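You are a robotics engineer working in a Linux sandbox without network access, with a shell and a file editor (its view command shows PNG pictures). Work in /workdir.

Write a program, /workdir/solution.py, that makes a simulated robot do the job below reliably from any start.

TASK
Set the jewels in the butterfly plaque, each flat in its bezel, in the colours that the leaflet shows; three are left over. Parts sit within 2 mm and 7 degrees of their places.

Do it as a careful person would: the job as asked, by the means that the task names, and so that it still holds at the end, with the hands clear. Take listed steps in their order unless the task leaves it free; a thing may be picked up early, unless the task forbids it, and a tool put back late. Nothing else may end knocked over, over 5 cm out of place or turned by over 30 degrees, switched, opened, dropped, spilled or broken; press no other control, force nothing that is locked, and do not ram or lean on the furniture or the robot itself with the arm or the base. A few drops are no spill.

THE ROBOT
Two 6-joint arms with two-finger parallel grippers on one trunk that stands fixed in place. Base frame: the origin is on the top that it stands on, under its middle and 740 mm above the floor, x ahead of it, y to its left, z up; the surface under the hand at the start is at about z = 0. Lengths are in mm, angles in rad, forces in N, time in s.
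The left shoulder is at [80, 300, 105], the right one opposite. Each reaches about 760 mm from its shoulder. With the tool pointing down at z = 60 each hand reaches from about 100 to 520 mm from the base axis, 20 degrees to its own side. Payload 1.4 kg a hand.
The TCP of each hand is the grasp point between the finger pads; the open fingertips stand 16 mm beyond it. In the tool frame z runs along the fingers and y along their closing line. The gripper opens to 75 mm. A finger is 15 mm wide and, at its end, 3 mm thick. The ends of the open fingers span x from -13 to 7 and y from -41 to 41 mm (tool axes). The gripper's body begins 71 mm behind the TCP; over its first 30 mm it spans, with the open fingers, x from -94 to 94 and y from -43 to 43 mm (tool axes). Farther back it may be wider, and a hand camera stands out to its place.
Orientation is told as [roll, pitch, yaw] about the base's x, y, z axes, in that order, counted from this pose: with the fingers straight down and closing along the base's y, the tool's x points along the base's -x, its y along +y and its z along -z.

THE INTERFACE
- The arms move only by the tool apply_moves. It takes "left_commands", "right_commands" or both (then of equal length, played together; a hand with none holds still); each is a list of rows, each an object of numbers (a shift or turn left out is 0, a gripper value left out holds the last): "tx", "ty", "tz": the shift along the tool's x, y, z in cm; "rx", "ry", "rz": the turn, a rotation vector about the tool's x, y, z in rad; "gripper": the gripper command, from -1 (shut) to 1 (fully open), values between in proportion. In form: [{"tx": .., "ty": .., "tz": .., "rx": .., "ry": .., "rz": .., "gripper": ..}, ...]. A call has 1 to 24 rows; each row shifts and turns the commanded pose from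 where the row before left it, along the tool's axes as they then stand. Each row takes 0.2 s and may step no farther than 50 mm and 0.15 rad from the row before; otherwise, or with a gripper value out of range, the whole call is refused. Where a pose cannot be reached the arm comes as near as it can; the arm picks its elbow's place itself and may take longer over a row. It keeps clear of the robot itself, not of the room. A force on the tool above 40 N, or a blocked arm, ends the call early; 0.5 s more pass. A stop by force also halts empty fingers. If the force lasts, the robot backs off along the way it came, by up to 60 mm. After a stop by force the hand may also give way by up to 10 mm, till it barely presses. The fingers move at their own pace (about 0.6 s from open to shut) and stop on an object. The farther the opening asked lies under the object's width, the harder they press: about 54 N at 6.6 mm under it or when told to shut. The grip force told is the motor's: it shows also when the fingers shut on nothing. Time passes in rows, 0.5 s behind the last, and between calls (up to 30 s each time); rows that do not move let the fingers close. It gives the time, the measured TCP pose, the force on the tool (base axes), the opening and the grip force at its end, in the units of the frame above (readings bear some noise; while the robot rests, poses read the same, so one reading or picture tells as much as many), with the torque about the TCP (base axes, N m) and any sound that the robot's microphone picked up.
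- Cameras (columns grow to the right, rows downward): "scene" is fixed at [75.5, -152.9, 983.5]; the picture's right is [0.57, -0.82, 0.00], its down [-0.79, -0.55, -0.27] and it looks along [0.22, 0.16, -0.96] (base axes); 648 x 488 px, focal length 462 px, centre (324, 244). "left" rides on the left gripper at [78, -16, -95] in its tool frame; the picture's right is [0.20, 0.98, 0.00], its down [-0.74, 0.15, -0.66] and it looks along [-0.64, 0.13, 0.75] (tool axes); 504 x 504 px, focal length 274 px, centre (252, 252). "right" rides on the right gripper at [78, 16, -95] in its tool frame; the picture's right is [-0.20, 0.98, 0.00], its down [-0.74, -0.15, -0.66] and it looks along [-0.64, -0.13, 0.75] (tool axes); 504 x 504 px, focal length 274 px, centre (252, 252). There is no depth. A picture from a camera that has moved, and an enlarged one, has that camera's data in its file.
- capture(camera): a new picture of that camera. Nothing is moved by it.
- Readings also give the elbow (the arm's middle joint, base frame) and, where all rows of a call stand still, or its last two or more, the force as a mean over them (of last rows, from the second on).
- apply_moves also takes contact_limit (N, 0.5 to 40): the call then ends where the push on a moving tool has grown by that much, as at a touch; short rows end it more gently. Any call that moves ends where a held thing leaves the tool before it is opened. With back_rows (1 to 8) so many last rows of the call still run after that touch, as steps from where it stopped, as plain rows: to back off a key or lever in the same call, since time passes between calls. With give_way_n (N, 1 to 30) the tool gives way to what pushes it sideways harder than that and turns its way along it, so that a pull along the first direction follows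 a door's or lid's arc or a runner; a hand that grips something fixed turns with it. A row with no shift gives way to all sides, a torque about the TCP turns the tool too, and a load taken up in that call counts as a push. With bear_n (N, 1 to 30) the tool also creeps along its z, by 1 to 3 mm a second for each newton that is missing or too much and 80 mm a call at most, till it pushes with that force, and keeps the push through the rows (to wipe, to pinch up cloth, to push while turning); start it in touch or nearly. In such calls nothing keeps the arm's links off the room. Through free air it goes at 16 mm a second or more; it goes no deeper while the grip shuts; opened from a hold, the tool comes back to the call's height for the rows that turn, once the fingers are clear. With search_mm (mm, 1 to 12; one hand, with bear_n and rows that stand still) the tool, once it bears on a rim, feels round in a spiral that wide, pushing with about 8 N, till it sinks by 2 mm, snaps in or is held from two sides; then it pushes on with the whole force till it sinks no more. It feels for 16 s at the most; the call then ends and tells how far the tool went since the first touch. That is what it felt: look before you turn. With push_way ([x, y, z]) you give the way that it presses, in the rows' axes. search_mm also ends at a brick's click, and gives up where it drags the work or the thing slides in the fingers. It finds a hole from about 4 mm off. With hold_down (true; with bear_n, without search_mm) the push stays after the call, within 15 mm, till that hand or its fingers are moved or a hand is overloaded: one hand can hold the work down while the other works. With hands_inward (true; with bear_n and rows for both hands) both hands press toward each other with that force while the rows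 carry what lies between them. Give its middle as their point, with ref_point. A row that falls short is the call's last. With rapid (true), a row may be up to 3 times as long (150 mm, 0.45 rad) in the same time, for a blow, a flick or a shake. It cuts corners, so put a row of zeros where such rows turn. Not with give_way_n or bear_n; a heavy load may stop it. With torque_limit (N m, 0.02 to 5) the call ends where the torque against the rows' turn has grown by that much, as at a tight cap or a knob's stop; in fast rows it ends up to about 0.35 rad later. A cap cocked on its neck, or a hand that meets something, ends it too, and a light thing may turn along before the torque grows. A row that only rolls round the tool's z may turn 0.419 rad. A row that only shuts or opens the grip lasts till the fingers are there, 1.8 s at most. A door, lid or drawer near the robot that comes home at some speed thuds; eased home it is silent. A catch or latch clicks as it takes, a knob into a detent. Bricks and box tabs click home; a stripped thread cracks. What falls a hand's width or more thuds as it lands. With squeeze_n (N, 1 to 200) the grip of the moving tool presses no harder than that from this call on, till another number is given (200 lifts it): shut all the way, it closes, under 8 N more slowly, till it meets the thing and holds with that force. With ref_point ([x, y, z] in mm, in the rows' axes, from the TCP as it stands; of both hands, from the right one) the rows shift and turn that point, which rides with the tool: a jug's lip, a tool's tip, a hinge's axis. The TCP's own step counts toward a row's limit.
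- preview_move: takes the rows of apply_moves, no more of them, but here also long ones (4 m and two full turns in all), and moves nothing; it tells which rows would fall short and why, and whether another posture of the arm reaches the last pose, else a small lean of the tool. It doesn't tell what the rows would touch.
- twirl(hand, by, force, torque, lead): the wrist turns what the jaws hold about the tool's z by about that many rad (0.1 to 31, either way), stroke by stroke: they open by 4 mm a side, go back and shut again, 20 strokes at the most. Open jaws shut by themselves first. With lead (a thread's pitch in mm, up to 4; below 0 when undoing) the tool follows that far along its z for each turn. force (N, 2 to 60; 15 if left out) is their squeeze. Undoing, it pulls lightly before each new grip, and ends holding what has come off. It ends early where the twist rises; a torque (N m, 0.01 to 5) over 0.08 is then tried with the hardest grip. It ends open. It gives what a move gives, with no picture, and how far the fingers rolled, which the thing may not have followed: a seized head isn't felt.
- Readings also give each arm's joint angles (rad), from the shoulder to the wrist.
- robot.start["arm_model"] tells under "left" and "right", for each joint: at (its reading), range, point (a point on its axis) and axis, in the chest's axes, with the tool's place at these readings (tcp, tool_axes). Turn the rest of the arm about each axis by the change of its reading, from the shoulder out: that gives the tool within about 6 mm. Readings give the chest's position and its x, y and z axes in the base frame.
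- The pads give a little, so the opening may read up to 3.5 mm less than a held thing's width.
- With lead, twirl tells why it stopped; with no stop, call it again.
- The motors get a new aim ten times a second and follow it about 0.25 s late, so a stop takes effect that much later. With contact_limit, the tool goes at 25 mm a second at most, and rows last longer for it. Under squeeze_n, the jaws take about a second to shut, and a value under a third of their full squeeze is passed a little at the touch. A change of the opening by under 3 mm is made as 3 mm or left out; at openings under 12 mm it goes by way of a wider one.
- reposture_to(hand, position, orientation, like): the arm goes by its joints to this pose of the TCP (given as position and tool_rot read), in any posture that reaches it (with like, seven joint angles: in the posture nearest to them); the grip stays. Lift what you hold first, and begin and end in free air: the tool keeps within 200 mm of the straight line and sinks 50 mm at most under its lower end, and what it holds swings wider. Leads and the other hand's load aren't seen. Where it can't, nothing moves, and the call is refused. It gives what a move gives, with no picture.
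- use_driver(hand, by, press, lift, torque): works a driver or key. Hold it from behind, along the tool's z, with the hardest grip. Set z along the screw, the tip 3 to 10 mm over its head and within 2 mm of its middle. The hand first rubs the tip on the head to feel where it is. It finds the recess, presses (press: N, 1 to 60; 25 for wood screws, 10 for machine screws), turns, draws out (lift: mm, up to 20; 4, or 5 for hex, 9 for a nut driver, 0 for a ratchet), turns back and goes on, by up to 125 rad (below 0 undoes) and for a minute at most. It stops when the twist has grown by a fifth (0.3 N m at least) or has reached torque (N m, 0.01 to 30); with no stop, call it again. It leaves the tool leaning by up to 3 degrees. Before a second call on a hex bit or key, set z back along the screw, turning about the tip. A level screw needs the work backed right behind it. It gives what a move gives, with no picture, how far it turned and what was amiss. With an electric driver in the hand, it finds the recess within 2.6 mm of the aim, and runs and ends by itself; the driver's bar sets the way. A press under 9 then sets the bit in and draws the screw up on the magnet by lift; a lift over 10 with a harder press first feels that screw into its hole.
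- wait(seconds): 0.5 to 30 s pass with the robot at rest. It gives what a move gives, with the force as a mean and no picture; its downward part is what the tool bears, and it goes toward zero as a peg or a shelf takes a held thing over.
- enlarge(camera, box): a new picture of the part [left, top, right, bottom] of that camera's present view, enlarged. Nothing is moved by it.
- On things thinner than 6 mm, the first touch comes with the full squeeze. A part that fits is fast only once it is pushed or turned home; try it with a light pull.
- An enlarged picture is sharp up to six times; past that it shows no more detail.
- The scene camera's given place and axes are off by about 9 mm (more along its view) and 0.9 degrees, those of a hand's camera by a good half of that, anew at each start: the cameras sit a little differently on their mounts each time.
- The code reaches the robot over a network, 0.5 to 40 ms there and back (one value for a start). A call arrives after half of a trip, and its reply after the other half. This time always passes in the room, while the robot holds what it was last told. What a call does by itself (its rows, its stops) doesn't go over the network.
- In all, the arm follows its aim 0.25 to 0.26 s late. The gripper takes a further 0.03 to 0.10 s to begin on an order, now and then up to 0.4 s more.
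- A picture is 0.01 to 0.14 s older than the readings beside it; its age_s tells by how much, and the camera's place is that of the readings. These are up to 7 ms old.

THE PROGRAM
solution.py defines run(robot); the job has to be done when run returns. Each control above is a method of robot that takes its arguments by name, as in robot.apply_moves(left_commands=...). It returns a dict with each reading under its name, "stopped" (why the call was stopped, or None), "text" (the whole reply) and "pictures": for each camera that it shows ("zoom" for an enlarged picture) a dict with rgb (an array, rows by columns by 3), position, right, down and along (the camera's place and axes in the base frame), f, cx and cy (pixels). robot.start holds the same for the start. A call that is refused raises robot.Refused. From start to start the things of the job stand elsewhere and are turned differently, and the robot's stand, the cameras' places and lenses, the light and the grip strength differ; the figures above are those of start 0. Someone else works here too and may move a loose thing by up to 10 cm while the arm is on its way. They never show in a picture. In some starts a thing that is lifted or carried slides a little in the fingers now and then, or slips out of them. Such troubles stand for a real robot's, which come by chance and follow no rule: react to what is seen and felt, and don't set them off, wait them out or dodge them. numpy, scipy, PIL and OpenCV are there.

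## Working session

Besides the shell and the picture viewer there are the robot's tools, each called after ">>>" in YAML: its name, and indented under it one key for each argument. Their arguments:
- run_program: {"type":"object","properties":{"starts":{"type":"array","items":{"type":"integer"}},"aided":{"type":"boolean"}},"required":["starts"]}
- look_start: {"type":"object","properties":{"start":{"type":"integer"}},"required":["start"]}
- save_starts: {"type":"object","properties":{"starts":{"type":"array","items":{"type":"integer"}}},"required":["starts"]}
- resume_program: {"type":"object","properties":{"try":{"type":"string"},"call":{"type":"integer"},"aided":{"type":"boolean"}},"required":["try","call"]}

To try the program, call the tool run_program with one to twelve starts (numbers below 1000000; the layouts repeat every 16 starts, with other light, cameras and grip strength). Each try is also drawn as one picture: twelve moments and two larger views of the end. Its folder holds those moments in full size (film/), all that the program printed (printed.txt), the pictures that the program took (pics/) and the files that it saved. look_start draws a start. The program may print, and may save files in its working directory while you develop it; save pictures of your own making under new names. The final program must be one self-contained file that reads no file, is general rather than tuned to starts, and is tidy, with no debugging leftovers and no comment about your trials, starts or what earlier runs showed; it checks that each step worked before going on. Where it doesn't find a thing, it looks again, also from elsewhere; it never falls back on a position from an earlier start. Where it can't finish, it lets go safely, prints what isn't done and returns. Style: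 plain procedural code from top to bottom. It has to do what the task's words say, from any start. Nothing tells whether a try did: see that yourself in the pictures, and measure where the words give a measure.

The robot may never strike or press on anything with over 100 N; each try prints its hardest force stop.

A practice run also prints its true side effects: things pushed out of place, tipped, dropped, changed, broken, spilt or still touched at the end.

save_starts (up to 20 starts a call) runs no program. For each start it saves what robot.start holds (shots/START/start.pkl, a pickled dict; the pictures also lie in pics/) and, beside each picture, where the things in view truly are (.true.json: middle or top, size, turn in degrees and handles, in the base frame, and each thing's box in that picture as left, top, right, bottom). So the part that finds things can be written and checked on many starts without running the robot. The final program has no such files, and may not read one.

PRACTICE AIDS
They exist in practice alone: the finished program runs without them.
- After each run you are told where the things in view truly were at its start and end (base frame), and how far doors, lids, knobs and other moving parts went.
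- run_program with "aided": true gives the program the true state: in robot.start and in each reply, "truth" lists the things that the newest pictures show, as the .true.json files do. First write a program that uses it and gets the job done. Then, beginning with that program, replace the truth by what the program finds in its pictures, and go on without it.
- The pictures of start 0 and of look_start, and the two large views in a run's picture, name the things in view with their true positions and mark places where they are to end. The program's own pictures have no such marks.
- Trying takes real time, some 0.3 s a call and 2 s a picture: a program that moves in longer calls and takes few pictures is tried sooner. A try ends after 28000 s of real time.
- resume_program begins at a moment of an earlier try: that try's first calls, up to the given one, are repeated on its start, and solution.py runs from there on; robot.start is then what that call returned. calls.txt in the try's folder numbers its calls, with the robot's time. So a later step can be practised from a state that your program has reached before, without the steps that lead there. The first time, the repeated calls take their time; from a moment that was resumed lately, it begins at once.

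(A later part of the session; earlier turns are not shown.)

>>> run_program:
  starts: [28,30,32,124,136,140,35,39,45,145]

```text
start 28: the program ran to its end; ended at 656 s after 599 calls; force stops 0; side effects: none; picture: runs/020_start28/film.png
truly, at the start (base frame, mm): butterfly plaque middle [291.0, -73.0, 12.0], turned -11.0 degrees; yellow round jewel middle [372.0, 177.0, 12.0], turned -11.0 degrees; red oblong jewel middle [346.0, -336.0, 12.0], turned 3.0 degrees; blue marquise jewel middle [414.0, -401.0, 12.0], turned 14.0 degrees; purple teardrop jewel middle [350.0, -404.0, 12.0], turned -13.0 degrees; pink round jewel middle [306.0, 179.0, 12.0], turned -27.0 degrees; teal hexagon jewel middle [412.0, -333.0, 12.0], turned 22.0 degrees; green oval jewel middle [374.0, 245.0, 12.0], turned 10.0 degrees; orange square jewel middle [308.0, 247.0, 12.0], turned -1.0 degrees; purple teardrop jewel middle [545.0, -328.0, 12.0], turned 24.0 degrees; pink round jewel middle [242.0, 249.0, 12.0], turned 2.0 degrees; teal hexagon jewel middle [546.0, -396.0, 12.0], turned 36.0 degrees; green oval jewel middle [438.0, 175.0, 12.0], turned -22.0 degrees; orange square jewel middle [478.0, -331.0, 12.0], turned 6.0 degrees; blue round jewel middle [440.0, 243.0, 12.0], turned -3.0 degrees; jewel tray middle [446.0, -366.0, 5.0], turned -88.0 degrees
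truly, at the end (base frame, mm): butterfly plaque middle [291.0, -73.0, 12.0], turned -11.0 degrees; yellow round jewel middle [300.0, -29.0, 28.0], turned -101.0 degrees; purple teardrop jewel middle [250.0, -36.0, 28.0], turned -43.0 degrees; green oval jewel middle [243.0, -96.0, 28.0], turned 29.0 degrees; orange square jewel middle [360.0, -149.0, 28.0], turned -51.0 degrees; pink round jewel middle [214.0, 9.0, 28.0], turned -100.0 degrees; jewel tray middle [340.0, 212.0, 5.0], turned -92.0 degrees; pink oval jewel middle [240.0, 181.0, 12.0], turned -12.0 degrees; blue round jewel middle [440.0, 243.0, 12.0], turned -3.0 degrees; jewel tray middle [446.0, -366.0, 5.0], turned -88.0 degrees; green teardrop jewel middle [482.0, -399.0, 12.0], turned 9.0 degrees
273 Setback: the jewel is not where it was
469 Setback: the left arm cannot reach the place
469 Setback: the left arm cannot reach the place
469 Setback: the left arm cannot reach the place
469 Setback: the left arm cannot reach the place
599 calls 599 robot time 656.2 real 939 cpu 70

start 30: the program ran to its end; ended at 651 s after 578 calls; force stops 0; side effects: none; picture: runs/020_start30/film.png
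truly, at the start (base frame, mm): butterfly plaque middle [250.0, -89.0, 12.0], turned 160.0 degrees; yellow round jewel middle [311.0, 145.0, 12.0], turned 1.0 degrees; red oblong jewel middle [220.0, -343.0, 12.0], turned 3.0 degrees; blue marquise jewel middle [289.0, -408.0, 12.0], turned 14.0 degrees; purple teardrop jewel middle [225.0, -411.0, 12.0], turned -13.0 degrees; pink round jewel middle [246.0, 134.0, 12.0], turned -16.0 degrees; teal hexagon jewel middle [286.0, -340.0, 12.0], turned 23.0 degrees; green oval jewel middle [300.0, 212.0, 12.0], turned 22.0 degrees; orange square jewel middle [235.0, 201.0, 12.0], turned 11.0 degrees; purple teardrop jewel middle [420.0, -334.0, 12.0], turned 25.0 degrees; pink round jewel middle [170.0, 189.0, 12.0], turned 13.0 degrees; teal hexagon jewel middle [421.0, -402.0, 12.0], turned 36.0 degrees; green oval jewel middle [376.0, 156.0, 12.0], turned -11.0 degrees; orange square jewel middle [352.0, -337.0, 12.0], turned 6.0 degrees; blue round jewel middle [365.0, 223.0, 12.0], turned 9.0 degrees; green teardrop jewel middle [357.0, -405.0, 12.0], turned 9.0 degrees
truly, at the end (base frame, mm): butterfly plaque middle [250.0, -89.0, 12.0], turned 160.0 degrees; yellow round jewel middle [234.0, -132.0, 28.0], turned 70.0 degrees; red oblong jewel middle [248.0, -97.0, 28.0], turned 70.0 degrees; blue marquise jewel middle [265.0, -49.0, 28.0], turned 69.0 degrees; purple teardrop jewel middle [194.0, -99.0, 28.0], turned 12.0 degrees; pink round jewel middle [314.0, -184.0, 28.0], turned -155.0 degrees; teal hexagon jewel middle [338.0, -142.0, 28.0], turned 85.0 degrees; green oval jewel middle [302.0, -74.0, 28.0], turned 20.0 degrees; orange square jewel middle [196.0, -2.0, 28.0], turned -61.0 degrees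; purple teardrop jewel middle [285.0, -133.0, 28.0], turned 127.0 degrees; pink round jewel middle [141.0, -119.0, 28.0], turned 137.0 degrees; teal hexagon jewel middle [150.0, -73.0, 28.0], turned 115.0 degrees; green oval jewel middle [220.0, -43.0, 28.0], turned -60.0 degrees; orange square jewel middle [347.0, -59.0, 28.0], turned 20.0 degrees; green teardrop jewel middle [357.0, -405.0, 12.0], turned 9.0 degrees; jewel tray middle [321.0, -373.0, 5.0], turned -88.0 degrees
34 Setback: the plaque did not lie still
578 calls 578 robot time 650.9 real 912 cpu 81

start 32: the program ran to its end; ended at 621 s after 561 calls; force stops 0; side effects: none; picture: runs/020_start32/film.png
truly, at the start (base frame, mm): butterfly plaque middle [329.0, 122.0, 12.0], turned -17.0 degrees; yellow round jewel middle [328.0, 346.0, 12.0], turned -22.0 degrees; red oblong jewel middle [195.0, -167.0, 12.0], turned 6.0 degrees; blue marquise jewel middle [267.0, -229.0, 12.0], turned 17.0 degrees; purple teardrop jewel middle [203.0, -235.0, 12.0], turned -10.0 degrees; pink round jewel middle [263.0, 360.0, 12.0], turned -38.0 degrees; teal hexagon jewel middle [261.0, -161.0, 12.0], turned 26.0 degrees; green oval jewel middle [342.0, 413.0, 12.0], turned 0.0 degrees; orange square jewel middle [278.0, 427.0, 12.0], turned -12.0 degrees; purple teardrop jewel middle [394.0, -148.0, 12.0], turned 28.0 degrees; teal hexagon jewel middle [399.0, -216.0, 12.0], turned 39.0 degrees; green oval jewel middle [392.0, 332.0, 12.0], turned -33.0 degrees; orange square jewel middle [327.0, -155.0, 12.0], turned 9.0 degrees; green teardrop jewel middle [335.0, -222.0, 12.0], turned 12.0 degrees; blue round jewel middle [407.0, 398.0, 12.0], turned -14.0 degrees; jewel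 tray middle [303.0, 386.0, 5.0], turned -102.0 degrees
truly, at the end (base frame, mm): butterfly plaque middle [329.0, 122.0, 12.0], turned -17.0 degrees; yellow round jewel middle [342.0, 166.0, 28.0], turned -106.0 degrees; red oblong jewel middle [331.0, 130.0, 28.0], turned 74.0 degrees; blue marquise jewel middle [317.0, 81.0, 28.0], turned 74.0 degrees; purple teardrop jewel middle [384.0, 136.0, 28.0], turned -164.0 degrees; pink round jewel middle [260.0, 212.0, 28.0], turned -39.0 degrees; teal hexagon jewel middle [239.0, 170.0, 28.0], turned 28.0 degrees; green oval jewel middle [278.0, 104.0, 28.0], turned 24.0 degrees; orange square jewel middle [234.0, 86.0, 28.0], turned -67.0 degrees; purple teardrop jewel middle [291.0, 164.0, 28.0], turned -49.0 degrees; pink round jewel middle [436.0, 158.0, 28.0], turned -107.0 degrees; teal hexagon jewel middle [431.0, 113.0, 28.0], turned 58.0 degrees; green oval jewel middle [361.0, 79.0, 28.0], turned -57.0 degrees; orange square jewel middle [389.0, 40.0, 28.0], turned 34.0 degrees; green teardrop jewel middle [335.0, -222.0, 12.0], turned 12.0 degrees; jewel tray middle [303.0, 386.0, 5.0], turned -102.0 degrees
561 calls 561 robot time 620.9 real 884 cpu 67

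start 124: the program ran to its end; ended at 698 s after 680 calls; force stops 0; side effects: none; picture: runs/020_start124/film.png
truly, at the start (base frame, mm): butterfly plaque middle [291.0, -73.0, 12.0], turned -11.0 degrees; yellow round jewel middle [372.0, 177.0, 12.0], turned -11.0 degrees; red oblong jewel middle [346.0, -336.0, 12.0], turned 3.0 degrees; blue marquise jewel middle [414.0, -401.0, 12.0], turned 14.0 degrees; purple teardrop jewel middle [350.0, -404.0, 12.0], turned -13.0 degrees; teal hexagon jewel middle [412.0, -333.0, 12.0], turned 22.0 degrees; green oval jewel middle [374.0, 245.0, 12.0], turned 10.0 degrees; orange square jewel middle [308.0, 247.0, 12.0], turned -1.0 degrees; purple teardrop jewel middle [545.0, -328.0, 12.0], turned 24.0 degrees; pink round jewel middle [242.0, 249.0, 12.0], turned 2.0 degrees; teal hexagon jewel middle [546.0, -396.0, 12.0], turned 36.0 degrees; green oval jewel middle [438.0, 175.0, 12.0], turned -22.0 degrees; orange square jewel middle [478.0, -331.0, 12.0], turned 6.0 degrees; blue round jewel middle [440.0, 243.0, 12.0], turned -3.0 degrees; jewel tray middle [446.0, -366.0, 5.0], turned -88.0 degrees; jewel tray middle [340.0, 212.0, 5.0], turned -92.0 degrees
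truly, at the end (base frame, mm): butterfly plaque middle [291.0, -74.0, 12.0], turned -11.0 degrees; yellow round jewel middle [300.0, -28.0, 28.0], turned 12.0 degrees; red oblong jewel middle [360.0, -306.0, 13.0], turned 13.0 degrees; pink round jewel middle [395.0, -26.0, 28.0], turned 57.0 degrees; teal hexagon jewel middle [197.0, -35.0, 28.0], turned 34.0 degrees; green oval jewel middle [374.0, 245.0, 12.0], turned 10.0 degrees; orange square jewel middle [359.0, -149.0, 28.0], turned -51.0 degrees; purple teardrop jewel middle [345.0, -54.0, 28.0], turned -159.0 degrees; pink round jewel middle [214.0, 9.0, 28.0], turned -101.0 degrees; teal hexagon jewel middle [393.0, -73.0, 28.0], turned 64.0 degrees; green oval jewel middle [438.0, 175.0, 12.0], turned -22.0 degrees; orange square jewel middle [200.0, -119.0, 28.0], turned -61.0 degrees; jewel tray middle [446.0, -366.0, 5.0], turned -88.0 degrees; leaflet middle [632.0, -53.0, 133.0], turned -89.0 degrees; pink oval jewel middle [240.0, 181.0, 12.0], turned -12.0 degrees; jewel tray middle [340.0, 212.0, 5.0], turned -92.0 degrees
671 Setback: the left arm cannot reach the place
671 Setback: the left arm cannot reach the place
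671 Setback: the left arm cannot reach the place
672 Setback: the left arm cannot reach the place
672 Setback: the left arm cannot reach the place
672 Setback: the left arm cannot reach the place
672 Setback: the left arm cannot reach the place
673 Setback: the left arm cannot reach the place
673 Setback: the left arm cannot reach the place
673 Setback: the left arm cannot reach the place
673 Setback: the left arm cannot reach the place
674 Setback: the left arm cannot reach the place
674 Setback: the left arm cannot reach the place
674 Setback: the left arm cannot reach the place
674 Setback: the left arm cannot reach the place
675 Setback: the left arm cannot reach the place
675 Setback: the left arm cannot reach the place
675 Setback: the left arm cannot reach the place
675 Setback: the left arm cannot reach the place
676 Setback: the left arm cannot reach the place
676 Setback: the left arm cannot reach the place
676 Setback: the left arm cannot reach the place
676 Setback: the left arm cannot reach the place
677 Setback: the left arm cannot reach the place
677 Setback: the left arm cannot reach the place
677 Setback: the left arm cannot reach the place
677 Setback: the left arm cannot reach the place
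678 Setback: the left arm cannot reach the place
678 Setback: the left arm cannot reach the place
678 Setback: the left arm cannot reach the place
678 Setback: the left arm cannot reach the place
679 Setback: the left arm cannot reach the place
679 Setback: the left arm cannot reach the place
679 Setback: the left arm cannot reach the place
679 Setback: the left arm cannot reach the place
680 Setback: the left arm cannot reach the place
680 Setback: the left arm cannot reach the place
680 Setback: the left arm cannot reach the place
680 Setback: the left arm cannot reach the place
680 Setback: the left arm cannot reach the place
680 Setback: the left arm cannot reach the place
680 Setback: the left arm cannot reach the place
680 Setback: the left arm cannot reach the place
680 Setback: the left arm cannot reach the place
680 Setback: the left arm cannot reach the place
680 Setback: the left arm cannot reach the place
680 Setback: the left arm cannot reach the place
680 Not done: the oblong at (0, 8) on the plaque
680 Not done: the oval at (-44, -32) on the plaque
680 Not done: the oval at (44, -32) on the plaque
680 calls 680 robot time 698.4 real 959 cpu 76

start 136: the program ran to its end; ended at 529 s after 523 calls; force stops 0; side effects: none; picture: runs/020_start136/film.png
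truly, at the start (base frame, mm): butterfly plaque middle [294.0, 226.0, 12.0], turned -10.0 degrees; yellow round jewel middle [290.0, 448.0, 12.0], turned -23.0 degrees; blue marquise jewel middle [301.0, -62.0, 12.0], turned 7.0 degrees; pink round jewel middle [226.0, 464.0, 12.0], turned -39.0 degrees; teal hexagon jewel middle [306.0, 6.0, 12.0], turned 15.0 degrees; green oval jewel middle [307.0, 514.0, 12.0], turned -2.0 degrees; orange square jewel middle [243.0, 530.0, 12.0], turned -13.0 degrees; purple teardrop jewel middle [440.0, -5.0, 12.0], turned 17.0 degrees; pink round jewel middle [179.0, 546.0, 12.0], turned -11.0 degrees; teal hexagon jewel middle [432.0, -73.0, 12.0], turned 29.0 degrees; green oval jewel middle [354.0, 432.0, 12.0], turned -35.0 degrees; orange square jewel middle [372.0, 0.0, 12.0], turned -1.0 degrees; blue round jewel middle [371.0, 498.0, 12.0], turned -15.0 degrees; leaflet middle [630.0, 203.0, 133.0], turned -90.0 degrees; green teardrop jewel middle [368.0, -67.0, 12.0], turned 2.0 degrees; jewel tray middle [266.0, 489.0, 5.0], turned -104.0 degrees
truly, at the end (base frame, mm): butterfly plaque middle [294.0, 226.0, 12.0], turned -10.0 degrees; yellow round jewel middle [302.0, 272.0, 28.0], turned -122.0 degrees; red oblong jewel middle [295.0, 234.0, 28.0], turned -100.0 degrees; blue marquise jewel middle [287.0, 185.0, 28.0], turned 80.0 degrees; purple teardrop jewel middle [252.0, 263.0, 28.0], turned -42.0 degrees; pink round jewel middle [215.0, 307.0, 28.0], turned -33.0 degrees; teal hexagon jewel middle [199.0, 264.0, 28.0], turned 155.0 degrees; green oval jewel middle [245.0, 202.0, 28.0], turned 30.0 degrees; orange square jewel middle [204.0, 179.0, 28.0], turned -60.0 degrees; pink round jewel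 middle [396.0, 275.0, 28.0], turned -78.0 degrees; pink oval jewel middle [162.0, 480.0, 12.0], turned -24.0 degrees; jewel tray middle [266.0, 489.0, 5.0], turned -104.0 degrees; blue round jewel middle [371.0, 498.0, 12.0], turned -15.0 degrees; green teardrop jewel middle [368.0, -67.0, 12.0], turned 2.0 degrees; jewel tray middle [336.0, -31.0, 5.0], turned -95.0 degrees; narrow petal ring middle [143.0, 924.0, 16.0], turned -90.0 degrees
523 calls 523 robot time 529.2 real 822 cpu 53

start 140: the program ran to its end; ended at 926 s after 1100 calls; force stops 6, the hardest at 41 N; side effects: bf tray b is still touched; picture: runs/020_start140/film.png
truly, at the start (base frame, mm): butterfly plaque middle [291.0, -73.0, 12.0], turned -11.0 degrees; yellow round jewel middle [372.0, 177.0, 12.0], turned -11.0 degrees; red oblong jewel middle [346.0, -336.0, 12.0], turned 3.0 degrees; blue marquise jewel middle [414.0, -401.0, 12.0], turned 14.0 degrees; purple teardrop jewel middle [350.0, -404.0, 12.0], turned -13.0 degrees; pink round jewel middle [306.0, 179.0, 12.0], turned -27.0 degrees; teal hexagon jewel middle [412.0, -333.0, 12.0], turned 22.0 degrees; green oval jewel middle [374.0, 245.0, 12.0], turned 10.0 degrees; orange square jewel middle [308.0, 247.0, 12.0], turned -1.0 degrees; purple teardrop jewel middle [545.0, -328.0, 12.0], turned 24.0 degrees; pink round jewel middle [242.0, 249.0, 12.0], turned 2.0 degrees; teal hexagon jewel middle [546.0, -396.0, 12.0], turned 36.0 degrees; green oval jewel middle [438.0, 175.0, 12.0], turned -22.0 degrees; orange square jewel middle [478.0, -331.0, 12.0], turned 6.0 degrees; blue round jewel middle [440.0, 243.0, 12.0], turned -3.0 degrees; jewel tray middle [446.0, -366.0, 5.0], turned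 -88.0 degrees
truly, at the end (base frame, mm): butterfly plaque middle [291.0, -73.0, 12.0], turned -11.0 degrees; yellow round jewel middle [372.0, 177.0, 12.0], turned -11.0 degrees; red oblong jewel middle [347.0, -451.0, 12.0], turned 11.0 degrees; blue marquise jewel middle [419.0, -507.0, 12.0], turned 12.0 degrees; purple teardrop jewel middle [358.0, -519.0, 12.0], turned -8.0 degrees; pink round jewel middle [306.0, 179.0, 12.0], turned -27.0 degrees; teal hexagon jewel middle [405.0, -426.0, 12.0], turned 6.0 degrees; green oval jewel middle [374.0, 245.0, 12.0], turned 10.0 degrees; orange square jewel middle [308.0, 247.0, 12.0], turned -1.0 degrees; purple teardrop jewel middle [545.0, -425.0, 12.0], turned 30.0 degrees; pink round jewel middle [242.0, 249.0, 12.0], turned 2.0 degrees; teal hexagon jewel middle [552.0, -494.0, 12.0], turned 41.0 degrees; green oval jewel middle [438.0, 175.0, 12.0], turned -22.0 degrees; orange square jewel middle [477.0, -436.0, 12.0], turned 12.0 degrees; jewel tray middle [450.0, -479.0, 4.0], turned -82.0 degrees; green teardrop jewel middle [488.0, -502.0, 12.0], turned 14.0 degrees
s are from after the stop); the commanded pose is now the measured one
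1018 Setback: the fingers do not come to the jewel's sides
1063 Setback: the right arm stopped: stopped in row 1 (right hand): the force on the tool passed its limit at 41 N (the readings are from after the stop); the commanded pose is now the measured one
Traceback (most recent call last):
  File "solution.py", line 1461, in run
    _run(_Robot(robot))
    ~~~~^^^^^^^^^^^^^^^
  File "solution.py", line 1404, in run
    fill(job, index)
    ~~~~^^^^^^^^^^^^
  File "solution.py", line 1447, in g
    r = f(*a, **k)
  File "solution.py", line 1370, in fill
    if index not in empty_bezels(job) or attempt(job, advance, index) is False:
                                         ~~~~~~~^^^^^^^^^^^^^^^^^^^^^
  File "solution.py", line 1358, in attempt
    return step(job, *arguments)
  File "solution.py", line 1339, in advance
    pick(job, min(plans, key=lambda plan: plan.cost))
    ~~~~^^^^^^^^^^^^^^^^^^^^^^^^^^^^^^^^^^^^^^^^^^^^^
  File "solution.py", line 1447, in g
    r = f(*a, **k)
  File "solution.py", line 1206, in pick
    settle(arm, (levelled(T, T[2, 3]) if tilt_of(T) < 0.06 else T) @ grip.hand, within=1.5, step=10.0)
    ~~~~~~^^^^^^^^^^^^^^^^^^^^^^^^^^^^^^^^^^^^^^^^^^^^^^^^^^^^^^^^^^^^^^^^^^^^^^^^^^^^^^^^^^^^^^^^^^^^
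  File "solution.py", line 709, in settle
    move(arm, hand, step)
    ~~~~^^^^^^^^^^^^^^^^^
  File "solution.py", line 1447, in g
    r = f(*a, **k)
  File "solution.py", line 699, in move
    send(arm, [row for a, b in zip(commands, commands[1:]) for row in rows_between(a, b)])
    ~~~~^^^^^^^^^^^^^^^^^^^^^^^^^^^^^^^^^^^^^^^^^^^^^^^^^^^^^^^^^^^^^^^^^^^^^^^^^^^^^^^^^^
  File "solution.py", line 648, in send
    reply = arm.robot.apply_moves(**{arm.side + "_commands": rows[first:first + 24]}, **options)
  File "solution.py", line 1435, in call
    if STATE["call"] > STATE.get("cap", 1100): raise RuntimeError("call cap")
                                               ^^^^^^^^^^^^^^^^^^^^^^^^^^^^^^
RuntimeError: call cap
1101 ^^^^^^^^^^^^^^^^^^^^^^^^^^^^^^^^^^^^^^^^^^
  File "solution.py", line 648, in send
    reply = arm.robot.apply_moves(**{arm.side + "_commands": rows[first:first + 24]}, **options)
  File "solution.py", line 1435, in call
    if STATE["call"] > STATE.get("cap", 1100): raise RuntimeError("call cap")
                                               ^^^^^^^^^^^^^^^^^^^^^^^^^^^^^^
RuntimeError: call cap

1101 calls 1101 robot time 926.4 real 1192 cpu 63

start 35: the program ran to its end; ended at 655 s after 604 calls; force stops 0; side effects: none; picture: runs/020_start35/film.png
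truly, at the start (base frame, mm): butterfly plaque middle [240.0, 63.0, 12.0], turned -84.0 degrees; yellow round jewel middle [318.0, 273.0, 12.0], turned -9.0 degrees; red oblong jewel middle [192.0, -168.0, 12.0], turned -2.0 degrees; blue marquise jewel middle [254.0, -239.0, 12.0], turned 9.0 degrees; purple teardrop jewel middle [190.0, -236.0, 12.0], turned -19.0 degrees; pink round jewel middle [252.0, 273.0, 12.0], turned -25.0 degrees; teal hexagon jewel middle [258.0, -171.0, 12.0], turned 17.0 degrees; green oval jewel middle [317.0, 341.0, 12.0], turned 13.0 degrees; orange square jewel middle [251.0, 341.0, 12.0], turned 1.0 degrees; purple teardrop jewel middle [391.0, -177.0, 12.0], turned 19.0 degrees; pink round jewel middle [185.0, 340.0, 12.0], turned 4.0 degrees; teal hexagon jewel middle [386.0, -245.0, 12.0], turned 31.0 degrees; green oval jewel middle [384.0, 274.0, 12.0], turned -20.0 degrees; orange square jewel middle [324.0, -174.0, 12.0], turned 1.0 degrees; blue round jewel middle [383.0, 342.0, 12.0], turned -1.0 degrees; green teardrop jewel middle [322.0, -242.0, 12.0], turned 4.0 degrees
truly, at the end (base frame, mm): butterfly plaque middle [240.0, 63.0, 12.0], turned -84.0 degrees; yellow round jewel middle [285.0, 67.0, 28.0], turned -39.0 degrees; red oblong jewel middle [247.0, 64.0, 28.0], turned 6.0 degrees; blue marquise jewel middle [197.0, 59.0, 28.0], turned 6.0 degrees; purple teardrop jewel middle [274.0, 17.0, 28.0], turned 127.0 degrees; pink round jewel middle [296.0, 161.0, 28.0], turned -84.0 degrees; teal hexagon jewel middle [269.0, -34.0, 28.0], turned 111.0 degrees; green oval jewel middle [204.0, 104.0, 28.0], turned -44.0 degrees; orange square jewel middle [170.0, 137.0, 28.0], turned 135.0 degrees; purple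 teardrop jewel middle [263.0, 114.0, 28.0], turned -117.0 degrees; pink round jewel middle [315.0, -23.0, 28.0], turned 72.0 degrees; teal hexagon jewel middle [249.0, 164.0, 28.0], turned 81.0 degrees; green oval jewel middle [212.0, 15.0, 28.0], turned -125.0 degrees; orange square jewel middle [186.0, -24.0, 28.0], turned 56.0 degrees; green teardrop jewel middle [322.0, -242.0, 12.0], turned 4.0 degrees; jewel tray middle [289.0, -207.0, 5.0], turned -93.0 degrees
167 Setback: the jewel is not between the open fingers
203 Setback: the jewel is not where it was
604 calls 604 robot time 655.4 real 952 cpu 90

start 39: the program ran to its end; ended at 959 s after 1000 calls; force stops 0; side effects: none; picture: runs/020_start39/film.png
truly, at the start (base frame, mm): butterfly plaque middle [224.0, -10.0, 12.0], turned 18.0 degrees; yellow round jewel middle [335.0, 297.0, 12.0], turned 20.0 degrees; red oblong jewel middle [184.0, -213.0, 12.0], turned 0.0 degrees; blue marquise jewel middle [249.0, -282.0, 12.0], turned 10.0 degrees; purple teardrop jewel middle [184.0, -281.0, 12.0], turned -17.0 degrees; pink round jewel middle [278.0, 265.0, 12.0], turned 4.0 degrees; teal hexagon jewel middle [250.0, -214.0, 12.0], turned 19.0 degrees; green oval jewel middle [302.0, 356.0, 12.0], turned 41.0 degrees; orange square jewel middle [244.0, 324.0, 12.0], turned 30.0 degrees; purple teardrop jewel middle [384.0, -216.0, 12.0], turned 21.0 degrees; pink round jewel middle [187.0, 292.0, 12.0], turned 33.0 degrees; teal hexagon jewel middle [381.0, -285.0, 12.0], turned 32.0 degrees; green oval jewel middle [393.0, 329.0, 12.0], turned 8.0 degrees; orange square jewel middle [316.0, -216.0, 12.0], turned 3.0 degrees; green teardrop jewel middle [316.0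, -283.0, 12.0], turned 5.0 degrees; blue round jewel middle [360.0, 388.0, 12.0], turned 28.0 degrees
truly, at the end (base frame, mm): butterfly plaque middle [224.0, -10.0, 12.0], turned 18.0 degrees; yellow round jewel middle [209.0, 34.0, 28.0], turned -49.0 degrees; red oblong jewel middle [221.0, -3.0, 28.0], turned -71.0 degrees; blue marquise jewel middle [237.0, -50.0, 28.0], turned 107.0 degrees; purple teardrop jewel middle [168.0, 3.0, 28.0], turned -14.0 degrees; pink round jewel middle [115.0, 24.0, 28.0], turned -72.0 degrees; teal hexagon jewel middle [122.0, -22.0, 28.0], turned 3.0 degrees; green oval jewel middle [191.0, -54.0, 28.0], turned -122.0 degrees; orange square jewel middle [320.0, -44.0, 28.0], turned 68.0 degrees; purple teardrop jewel middle [261.0, 33.0, 28.0], turned -129.0 degrees; pink round jewel middle [290.0, 81.0, 28.0], turned -5.0 degrees; teal hexagon jewel middle [312.0, 40.0, 28.0], turned 33.0 degrees; green oval jewel middle [275.0, -27.0, 28.0], turned -22.0 degrees; orange square jewel middle [166.0, -94.0, 28.0], turned 58.0 degrees; green teardrop jewel middle [316.0, -284.0, 12.0], turned 5.0 degrees; jewel tray middle [290.0, 310.0, 5.0], turned -61.0 degrees
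143 Setback: the jewel does not sink into its bezel
455 Setback: the jewel does not sink into its bezel
542 Setback: the jewel does not sink into its bezel
678 Setback: the jewel does not sink into its bezel
803 Setback: the jewel does not sink into its bezel
1000 calls 1000 robot time 958.7 real 1384 cpu 157

start 45: the program ran to its end; ended at 886 s after 728 calls; force stops 0; side effects: none; picture: runs/020_start45/film.png
truly, at the start (base frame, mm): butterfly plaque middle [352.0, 217.0, 12.0], turned -86.0 degrees; yellow round jewel middle [333.0, 442.0, 12.0], turned -19.0 degrees; red oblong jewel middle [135.0, -74.0, 12.0], turned 20.0 degrees; blue marquise jewel middle [220.0, -116.0, 12.0], turned 31.0 degrees; purple teardrop jewel middle [159.0, -138.0, 12.0], turned 4.0 degrees; pink round jewel middle [268.0, 453.0, 12.0], turned -35.0 degrees; teal hexagon jewel middle [197.0, -52.0, 12.0], turned 40.0 degrees; green oval jewel middle [344.0, 509.0, 12.0], turned 3.0 degrees; orange square jewel middle [279.0, 520.0, 12.0], turned -9.0 degrees; purple teardrop jewel middle [323.0, -7.0, 12.0], turned 42.0 degrees; pink round jewel middle [214.0, 530.0, 12.0], turned -6.0 degrees; teal hexagon jewel middle [344.0, -73.0, 12.0], turned 53.0 degrees; green oval jewel middle [398.0, 431.0, 12.0], turned -30.0 degrees; orange square jewel middle [259.0, -30.0, 12.0], turned 23.0 degrees; pink oval jewel middle [203.0, 463.0, 12.0], turned -20.0 degrees; jewel tray middle [306.0, 481.0, 5.0], turned -99.0 degrees
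truly, at the end (base frame, mm): butterfly plaque middle [352.0, 217.0, 12.0], turned -86.0 degrees; yellow round jewel middle [398.0, 220.0, 28.0], turned -63.0 degrees; red oblong jewel middle [360.0, 217.0, 28.0], turned -175.0 degrees; blue marquise jewel middle [310.0, 214.0, 28.0], turned 5.0 degrees; purple teardrop jewel middle [384.0, 171.0, 28.0], turned 126.0 degrees; pink round jewel middle [425.0, 130.0, 28.0], turned -131.0 degrees; teal hexagon jewel middle [341.0, 146.0, 28.0], turned 79.0 degrees; green oval jewel middle [316.0, 258.0, 28.0], turned -46.0 degrees; orange square jewel middle [283.0, 293.0, 28.0], turned -136.0 degrees; purple teardrop jewel middle [377.0, 267.0, 28.0], turned -117.0 degrees; pink round jewel middle [410.0, 313.0, 28.0], turned -63.0 degrees; teal hexagon jewel middle [364.0, 318.0, 28.0], turned 20.0 degrees; green oval jewel middle [323.0, 170.0, 28.0], turned 54.0 degrees; orange square jewel middle [297.0, 131.0, 28.0], turned 54.0 degrees; pink oval jewel middle [203.0, 463.0, 12.0], turned -20.0 degrees; jewel tray middle [306.0, 481.0, 5.0], turned -99.0 degrees
173 Setback: the left arm stopped: stopped in row 12 (left hand): the held thing left the tool; the commanded pose is now the measured one
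323 Setback: the jewel is not where it was
728 Not done: the hexagon at (100, 20) on the plaque
728 calls 728 robot time 886.0 real 1169 cpu 121

start 145: the program ran to its end; ended at 639 s after 582 calls; force stops 0; side effects: none; picture: runs/020_start145/film.png
truly, at the start (base frame, mm): butterfly plaque middle [336.0, 9.0, 12.0], turned 85.0 degrees; yellow round jewel middle [372.0, 282.0, 12.0], turned -1.0 degrees; red oblong jewel middle [191.0, -295.0, 12.0], turned 21.0 degrees; blue marquise jewel middle [277.0, -336.0, 12.0], turned 31.0 degrees; purple teardrop jewel middle [216.0, -359.0, 12.0], turned 4.0 degrees; pink round jewel middle [307.0, 272.0, 12.0], turned -17.0 degrees; teal hexagon jewel middle [253.0, -272.0, 12.0], turned 40.0 degrees; green oval jewel middle [362.0, 349.0, 12.0], turned 20.0 degrees; orange square jewel middle [297.0, 339.0, 12.0], turned 9.0 degrees; purple teardrop jewel middle [379.0, -226.0, 12.0], turned 42.0 degrees; pink round jewel middle [231.0, 330.0, 12.0], turned 12.0 degrees; teal hexagon jewel middle [401.0, -291.0, 12.0], turned 54.0 degrees; green oval jewel middle [437.0, 291.0, 12.0], turned -12.0 degrees; orange square jewel middle [316.0, -250.0, 12.0], turned 24.0 degrees; blue round jewel middle [427.0, 359.0, 12.0], turned 7.0 degrees; jewel tray middle [334.0, 310.0, 5.0], turned -82.0 degrees
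truly, at the end (base frame, mm): butterfly plaque middle [336.0, 9.0, 12.0], turned 85.0 degrees; yellow round jewel middle [289.0, 13.0, 28.0], turned -27.0 degrees; red oblong jewel middle [327.0, 10.0, 28.0], turned 175.0 degrees; blue marquise jewel middle [377.0, 5.0, 28.0], turned -5.0 degrees; purple teardrop jewel middle [311.0, 59.0, 28.0], turned -63.0 degrees; pink round jewel middle [262.0, -77.0, 28.0], turned -5.0 degrees; teal hexagon jewel middle [307.0, -89.0, 28.0], turned 70.0 degrees; green oval jewel middle [364.0, -38.0, 28.0], turned -55.0 degrees; orange square jewel middle [404.0, 84.0, 28.0], turned -45.0 degrees; purple teardrop jewel middle [302.0, -36.0, 28.0], turned 53.0 degrees; pink round jewel middle [278.0, 106.0, 28.0], turned -95.0 degrees; teal hexagon jewel middle [324.0, 111.0, 28.0], turned 100.0 degrees; green oval jewel middle [371.0, 50.0, 28.0], turned 45.0 degrees; orange square jewel middle [391.0, -77.0, 28.0], turned 125.0 degrees; green teardrop jewel middle [340.0, -313.0, 12.0], turned 26.0 degrees; jewel tray middle [334.0, 310.0, 5.0], turned -82.0 degrees
582 calls 582 robot time 638.8 real 955 cpu 81
```

```bash
cd /workdir; cat runs/020_start140/printed.txt | cut -c1-150 | head -30; cd dev; python tr.py 20/140 0 130 | cut -c1-170 | head -120
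```

```text
101 Setback: the right arm stopped: stopped in row 1 (right hand): the force on the tool passed its limit at 41 N (the readings are from after the sto
146 Setback: the right arm stopped: stopped in row 1 (right hand): the force on the tool passed its limit at 40 N (the readings are from after the sto
191 Setback: the right arm stopped: stopped in row 1 (right hand): the force on the tool passed its limit at 41 N (the readings are from after the sto
235 Setback: the right arm stopped: stopped in row 1 (right hand): the arm was blocked (hand on something outside); the commanded pose is now the meas
279 Setback: the right arm stopped: stopped in row 1 (right hand): the force on the tool passed its limit at 41 N (the readings are from after the sto
320 Setback: the right arm stopped: stopped in row 1 (right hand): the arm was blocked (hand on something outside); the commanded pose is now the meas
366 Setback: the fingers do not come to the jewel's sides
403 Setback: the right arm stopped: stopped in row 1 (right hand): the arm was blocked (hand on something outside); the commanded pose is now the meas
438 Setback: the jewel is not where it was
478 Setback: the right arm stopped: stopped in row 1 (right hand): the arm was blocked (hand on something outside); the commanded pose is now the meas
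521 Setback: the right arm stopped: stopped in row 1 (right hand): the arm was blocked (hand on something outside); the commanded pose is now the meas
525 Setback: the right arm cannot reach the place
526 Setback: the right arm cannot reach the place
527 Setback: the right arm cannot reach the place
528 Setback: the right arm cannot reach the place
529 Setback: the right arm cannot reach the place
530 Setback: the right arm cannot reach the place
531 Setback: the right arm cannot reach the place
532 Setback: the right arm cannot reach the place
533 Setback: the right arm cannot reach the place
534 Setback: the right arm cannot reach the place
535 Setback: the right arm cannot reach the place
536 Setback: the right arm cannot reach the place
537 Setback: the right arm cannot reach the place
538 Setback: the right arm cannot reach the place
539 Setback: the right arm cannot reach the place
540 Setback: the right arm cannot reach the place
541 Setback: the right arm cannot reach the place
542 Setback: the right arm cannot reach the place
543 Setback: the right arm cannot reach the place
0 CALIBRATE  
0   move r [ 310. -300.  100.] err [-0.1  0.3 -0. ] [0.1 0.4 0.2] droop [ 0. -2.  1. -2. -1. -1.] F [ 1. -0.  1.]
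1   move l [227.4 109.8 201.1] err [-1.   1.5  0.3] [ 0.   0.1 -0.2] droop [-0.  1. -1. -1. -0.  1.] F [ 1. -1.  0.]
4   move r [ 274.2 -429.   100. ] err [-0.1 -1.   0.2] [-0.4 -0.4 -0.1] droop [-0. -0.  1. -0.  1.  0.] F [2. 0. 1.]
5   move l [209.3  55.8 261.5] err [ 0.8  2.7 -0.2] [0.5 0.  0.2] droop [-1.  3. -2. -1. -2.  0.] F [-1. -1. -0.]
6     plaque [ 0.3  0.   0.1 -0.  -0.1  0. ] 
7   move l [300.9 -99.4  80. ] err [ 0.7 -1.  -1.8] [-0.  -0.  -0.2] droop [-1.  2. -2.  0. -2.  1.] F [-2.  2. -2.]
8     plaque [-0.1 -0.  -0.   0.   0.   0. ] 
9 SEE_FINGERTIPS True 
11   move l [250.5 -33.3  80. ] err [-1.3 -0.5 -1.5] [-0.4 -0.1  0.1] droop [-1.  0. -2. -0. -0.  1.] F [ 0. -2.  0.]
12     plaque [-1.8 -0.6  0.3  0.  -0.  -0.1] 
13   move l [279.5 -24.4  70. ] err [-0.9 -0.3 -0. ] [0.1 0.  0. ] droop [-0.  0. -2. -0. -1. -0.] F [-1.  1.  0.]
14     plaque [ 1.1  0.3 -0.3  0.1 -0.1  0.1] 
15   move l [310. 300. 100.] err [ 0.1 -0.2 -1.5] [ 0.2 -0.  -0.3] droop [ 1.  0. -3.  2. -2.  0.] F [ 2. -0.  0.]
16   move r [ 234.4 -123.7  191.3] err [ 0.2  0.3 -1.5] [ 0.4 -0.2  0.1] droop [ 1.  1. -2.  2. -1. -2.] F [ 0.  0. -0.]
17     plaque [-0.  0. -0.  0.  0. -0.] 
18   move r [ 333.1 -127.6   80. ] err [-1.  -1.2 -0.1] [ 0.2  0.3 -0.2] droop [ 1.  1. -2.  1.  0. -1.] F [-1. -1. -0.]
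19     plaque [ 0.2 -0.  -0.   0.  -0.  -0. ] 
20 SEE_FINGERTIPS True 
22   move r [180.2 -58.3  80. ] err [-0.5  1.  -0.8] [-0.   0.1  0.2] droop [ 0. -0. -2.  1.  0. -1.] F [ 0.  1. -0.]
23     plaque None 
24   move r [260.8 -57.4  70. ] err [ 1.  -0.5  0.1] [ 0.   0.1 -0. ] droop [ 1. -1. -1.  1.  0. -2.] F [ 1. -0.  0.]
25     plaque [ 1.4 -0.3 -0.4 -0.1  0.  -0.1] 
26   move r [ 244.5 -131.8   70. ] err [ 1.1 -0.1  0.3] [-0.2 -0.2 -0.1] droop [ 1. -1. -1.  1.  2. -2.] F [0. 2. 0.]
27     plaque [ 3.2 -0.1 -0.5 -0.1  0.1 -0.2] 
28   move r [ 282.4 -414.2  100. ] err [2.  0.4 0.9] [-0.3 -0.6  0. ] droop [-2.  1. -0.  3.  5.  6.] F [ 0. -0. -0.]
29   move l [204.5  57.9 253.5] err [-0.2  0.7 -0.6] [-0.2  0.3 -0.2] droop [-0.  0. -3.  1. -0.  2.] F [ 0. -0. -1.]
30     plaque [-0.7 -1.  -0.1 -0.1  0.1 -0.2] 
33   move l [316.9 232.8 223.6] err [ 0.1 -0.1 -1. ] [0.1 0.  0.1] droop [ 1.  0. -5.  2. -1.  1.] F [-0. -0.  0.]
35 identify left [357. 243.  15.] 132 ('oval', array([360., 243.,  11.]))
36     jewel oval 0.49 [0.3, -0.2, -0.8, 0.0, -0.0, 0.5]
36     jewel oblong 0.17 [-0.8, -0.1, 2.4, -1.1, -1.8, -2.9]
36 identify left [357. 176.  15.] 47 ('round', array([359., 175.,  12.]))
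37     jewel round 0.44 [0.2, -0.2, -0.3, -0.3, -0.4, -1.4]
37     jewel hexagon 0.18 [3.4, -4.7, -11.1, 0.9, 4.6, 0.5]
37 identify left [421. 175.  15.] 135 ('oval', array([424., 174., 158.]))
38     jewel oval 0.44 [-0.5, 0.0, -0.1, -0.1, 0.5, 0.1]
38     jewel oblong 0.18 [0.1, -0.0, 1.2, -0.5, 2.5, -0.9]
38 identify left [423. 242.  15.] -131 ('round', array([426., 241.,  20.]))
39     jewel round 0.43 [1.0, -0.3, -1.3, 0.3, -0.3, 2.9]
39     jewel hexagon 0.18 [6.7, -3.3, -10.6, 1.3, 3.6, -5.1]
39 identify left [574. 107.  15.] 18 None
40     jewel round 0.15 [-2.3, 1.5, -2.9, 1.6, -1.9, 6.3]
40     jewel oval 0.08 [0.1, 0.0, 0.5, 1.6, 0.2, -1.8]
40     jewel oblong 0.13 [3.0, 0.6, -3.4, 1.3, -2.6, -12.1]
40   move l [259.  214.8 133.5] err [ 0.8 -2.5  1.2] [-0.4 -0.3 -0.3] droop [ 2. -0. -3.  3.  1.  1.] F [0. 0. 0.]
42 identify left [228. 246.  15.] -27 ('round', array([228., 246.,   2.]))
43     jewel round 0.48 [-0.2, -0.0, -0.9, 0.4, -0.1, 2.0]
43     jewel hexagon 0.17 [1.2, 0.5, -11.3, 0.4, 1.3, -4.2]
43 identify left [225. 178.  15.] -27 ('oval', array([226., 178., 168.]))
44     jewel oval 0.47 [0.1, 0.0, -1.6, 0.0, -0.2, -3.5]
44     jewel oblong 0.16 [1.4, -0.5, 3.2, 2.0, -1.7, -1.9]
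44 identify left [292. 244.  15.] 19 ('square', array([294., 244.,  89.]))
45     jewel square 0.63 [0.0, -0.4, -0.8, -0.4, -0.3, 0.0]
45 identify left [290. 177.  15.] -25 ('round', array([292., 176.,  18.]))
46     jewel round 0.41 [0.4, -0.3, -0.8, 0.0, -0.4, 1.1]
46     jewel hexagon 0.14 [3.4, -2.7, -10.4, 2.6, 2.2, 0.9]
46     jewel square 0.13 [1.2, -0.4, -6.8, 5.9, -1.2, 13.6]
46   move l [195.4 158.3  96. ] err [-1.1  1.3  0.1] [-0.2  0.   0.1] droop [ 1.  1. -4.  2.  2.  1.] F [-0.  1.  0.]
48   move l [310. 300. 100.] err [0.1 1.1 0.5] [ 0.5  0.3 -0. ] droop [ 1. -0. -2.  1. -0.  1.] F [-1. -1. -1.]
49   move r [ 320.3 -339.2  219.2] err [-0.5  0.1 -1.2] [0.1 0.3 0.2] droop [-2.  0. -1.  3.  4.  4.] F [ 1. -0.  0.]
51 identify right [ 357. -343.   15.] 0 ('oblong', array([ 356., -342.,    4.]))
52     jewel oblong 0.61 [-2.9, 0.9, 6.3, -0.2, -0.7, 0.4]
52     jewel oval 0.15 [-2.6, 0.8, 2.6, 1.2, 5.8, 0.6]
52 identify right [ 359. -411.   15.] -99 ('teardrop', array([ 355., -409.,  -13.]))
53     jewel teardrop 0.57 [-2.3, 1.7, 5.5, -0.3, -0.2, -3.4]
53 identify right [ 425. -339.   15.] -172 ('hexagon', array([ 422., -339.,   23.]))
54     jewel hexagon 0.47 [-3.0, 1.9, 5.1, -0.3, -0.9, -0.8]
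54     jewel round 0.15 [-8.9, 5.0, 14.6, -1.3, -2.4, 5.8]
54 identify right [ 427. -408.   15.] -131 ('marquise', array([ 426., -407.,   15.]))
55     jewel marquise 0.56 [-2.3, 2.1, 4.1, -0.4, -0.6, 0.9]
55 identify right [ 493. -336.   15.] 19 ('square', array([ 488., -335.,    7.]))
56     jewel square 0.46 [-4.7, 1.1, 5.2, -0.1, -0.8, -0.0]
56     jewel hexagon 0.17 [2.6, 0.6, -4.7, 3.7, 1.6, 4.6]
56     jewel round 0.12 [0.3, -1.3, -0.5, -1.7, 2.0, 1.3]
56 identify right [ 494. -405.   15.] 135 ('teardrop', array([ 488., -404.,    9.]))
57     jewel teardrop 0.44 [-4.1, 2.4, 5.0, -0.3, -0.3, -0.9]
57 identify right [ 599. -134.   15.] 22 None
58     jewel marquise 0.16 [-0.2, 0.9, -6.6, -7.2, 3.2, 2.9]
58     jewel oblong 0.15 [-0.8, 2.0, -7.0, -1.8, 3.7, 7.8]
58     jewel oval 0.09 [-3.2, 1.6, -4.5, -1.5, 2.2, 5.1]
58 identify right [ 559. -333.   15.] -99 ('teardrop', array([ 551., -333.,   25.]))
59     jewel teardrop 0.43 [-4.7, 2.4, 4.8, -0.3, -0.3, 1.1]
59 identify right [ 564. -401.   15.] -172 ('hexagon', array([ 559., -400.,   37.]))
60     jewel hexagon 0.50 [-2.7, 3.4, 3.6, -0.2, -0.5, -0.8]
60     jewel round 0.14 [-2.2, 3.0, 2.8, 4.2, -3.9, -7.7]
60     jewel square 0.17 [0.5, -0.1, 0.3, -0.9, 1.5, -0.5]
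60   move r [ 264.6 -350.4  123. ] err [-0.8  0.   0.5] [ 0.2  0.3 -0.2] droop [-1. -0. -0.  2.  4.  4.] F [-0.  0.  1.]
62   move r [ 227.9 -401.1   96. ] err [ 0.1 -0.5  0.5] [-0.1 -0.1  0.2] droop [-1. -0.  0.  2.  4.  3.] F [ 1. -0.  1.]
64 FILL  
64 PICK  the right arm stopped: stopped in row 1 (right hand): the force on the tool passed its limit at 41 N (the readings are from after the stop); the commanded pose i
64 fingers 75.0 -> 75.0 
65   move r [ 425.9 -407.    62. ] err [-0.7  0.4  0.4] [0.2 0.3 0.2] droop [-2. -1.  1. -0.  4.  2.] F [-1.  0.  0.]
66 identify right [ 426. -407.   19.] -131 ('marquise', array([ 426., -404.,   15.]))
67     jewel marquise 0.54 [-3.2, 0.4, 5.7, -0.7, -0.6, 0.9]
67 fingers 33.0 -> 33.2 
68   move r [ 425.7 -403.5   33.9] err [-0.1 -0.1  0.6] [ 0.1 -0.1  0. ] droop [-1.  1.  2. -1.  3.  2.] F [ 1. -0. -0.]
69   move r [ 425.7 -403.5   15.9] err [-0.   0.3  4.9] [-0.  0.  0.] droop [-1.  3.  7. -8.  3.  1.] F [1. 0. 5.]
70   move r [ 425.7 -403.5   15.9] err [-0.3 -0.4  4.9] [-0.   0.  -0.1] droop [ -0.   7.  12. -16.   3.   1.] F [ 1. -0.  7.]
71   move r [ 425.7 -403.5   15.9] err [-0.1  0.4  4.5] [-0.  0.  0.] droop [ -1.   9.  17. -22.   3.   1.] F [ 1. -1.  9.]
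72   move r [ 425.7 -403.5   15.9] err [-0.2 -0.4  4.7] [-0.   0.  -0.1] droop [  0.  11.  26. -31.   3.   1.] F [2. 0. 9.]
73   move r [ 425.7 -403.5   15.9] err [-0.2  0.1  4.5] [-0.  -0.1 -0.1] droop [ -0.  23.  30. -38.   3.   2.] F [ 2. -1. 11.]
75     jewel marquise 0.54 [0.6, -0.8, -1.2, 0.0, 0.1, -0.2]
75   move r [ 426.5 -404.2   14.8] err [-0.9  0.2  5.2] [-0.1 -0.1  0.1] droop [ -0.  26.  32. -42.   5.   2.] F [ 2. -0. 13.]
76   move r [ 426.5 -404.2   14.8] err [-0.9  0.2  5.1] [-0.1 -0.1  0.1] droop [ -0.  30.  33. -46.   5.   2.] F [ 2. -1. 14.]
77   move r [ 426.5 -404.2   14.8] err [-1.1 -0.3  5. ] [-0.  -0.1 -0.1] droop [  0.  34.  37. -51.   5.   2.] F [ 1.  1. 13.]
78   move r [ 426.5 -404.2   14.8] err [-0.9  0.5  4.8] [-0.  -0.1  0. ] droop [ -0.  37.  38. -55.   5.   2.] F [ 2. -1. 16.]
79   move r [ 426.5 -404.2   14.8] err [-1.1 -0.3  4.7] [-0.  -0.1 -0.1] droop [  1.  45.  39. -60.   5.   1.] F [ 1.  0. 17.]
81     jewel marquise 0.55 [-0.3, -1.0, -0.9, 0.1, -0.1, -0.2]
81   move r [ 426.5 -405.2   13.8] err [-1.3  0.3  5.7] [-0.  -0.1  0.1] droop [  2.  50.  42. -67.   5.  -0.] F [-0.  1. 17.]
82   move r [ 426.5 -405.2   13.8] err [-1.3  0.1  5.5] [-0.1 -0.2  0.1] droop [  1.  77.  42. -75.   6.  -1.] F [ 0. -0. 18.]
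83   move r [ 426.5 -405.2   13.8] err [-1.2  0.1  4.9] [-0.  -0.   0.1] droop [  2.  82.  50. -84.   6.  -2.] F [-0.  0. 21.]
84   move r [ 426.5 -405.2   13.8] err [-1.1 -0.   4.7] [-0.  -0.   0.1] droop [  2.  85.  51. -88.   6.  -4.] F [ 0. -1. 22.]
85   move r [ 426.5 -405.2   13.8] err [-1.2  0.1  4.6] [-0.  -0.   0.1] droop [  2.  90.  52. -93.   6.  -4.] F [ 1.  0. 25.]
87     jewel marquise 0.55 [-0.4, -0.5, -1.1, 0.0, 0.2, -0.0]
87   move r [ 426.3 -405.8   12.8] err [-1.   0.4  5.4] [-0.  -0.   0.1] droop [  2.  94.  55. -99.   6.  -6.] F [-0.  1. 25.]
88   move r [ 426.3 -405.8   12.8] err [-1.2  0.8  5. ] [-0.   0.1  0.1] droop [   1.   97.   57. -106.    7.   -6.] F [-0.  0. 27.]
89   move r [ 426.3 -405.8   12.8] err [-1.5  0.5  4.6] [-0.   0.1 -0. ] droop [   1.  102.   59. -111.    7.   -6.] F [-1.  1. 27.]
90   move r [ 426.3 -405.8   12.8] err [-2.3  0.6  4.1] [ 0.   0.2 -0. ] droop [   1.  108.   59. -116.    7.   -6.] F [ 1.  0. 28.]
91   move r [ 426.3 -405.8   12.8] err [-1.9  0.4  4.2] [-0.   0.2 -0. ] droop [   0.  111.   65. -122.    9.   -6.] F [-2.  1. 28.]
```

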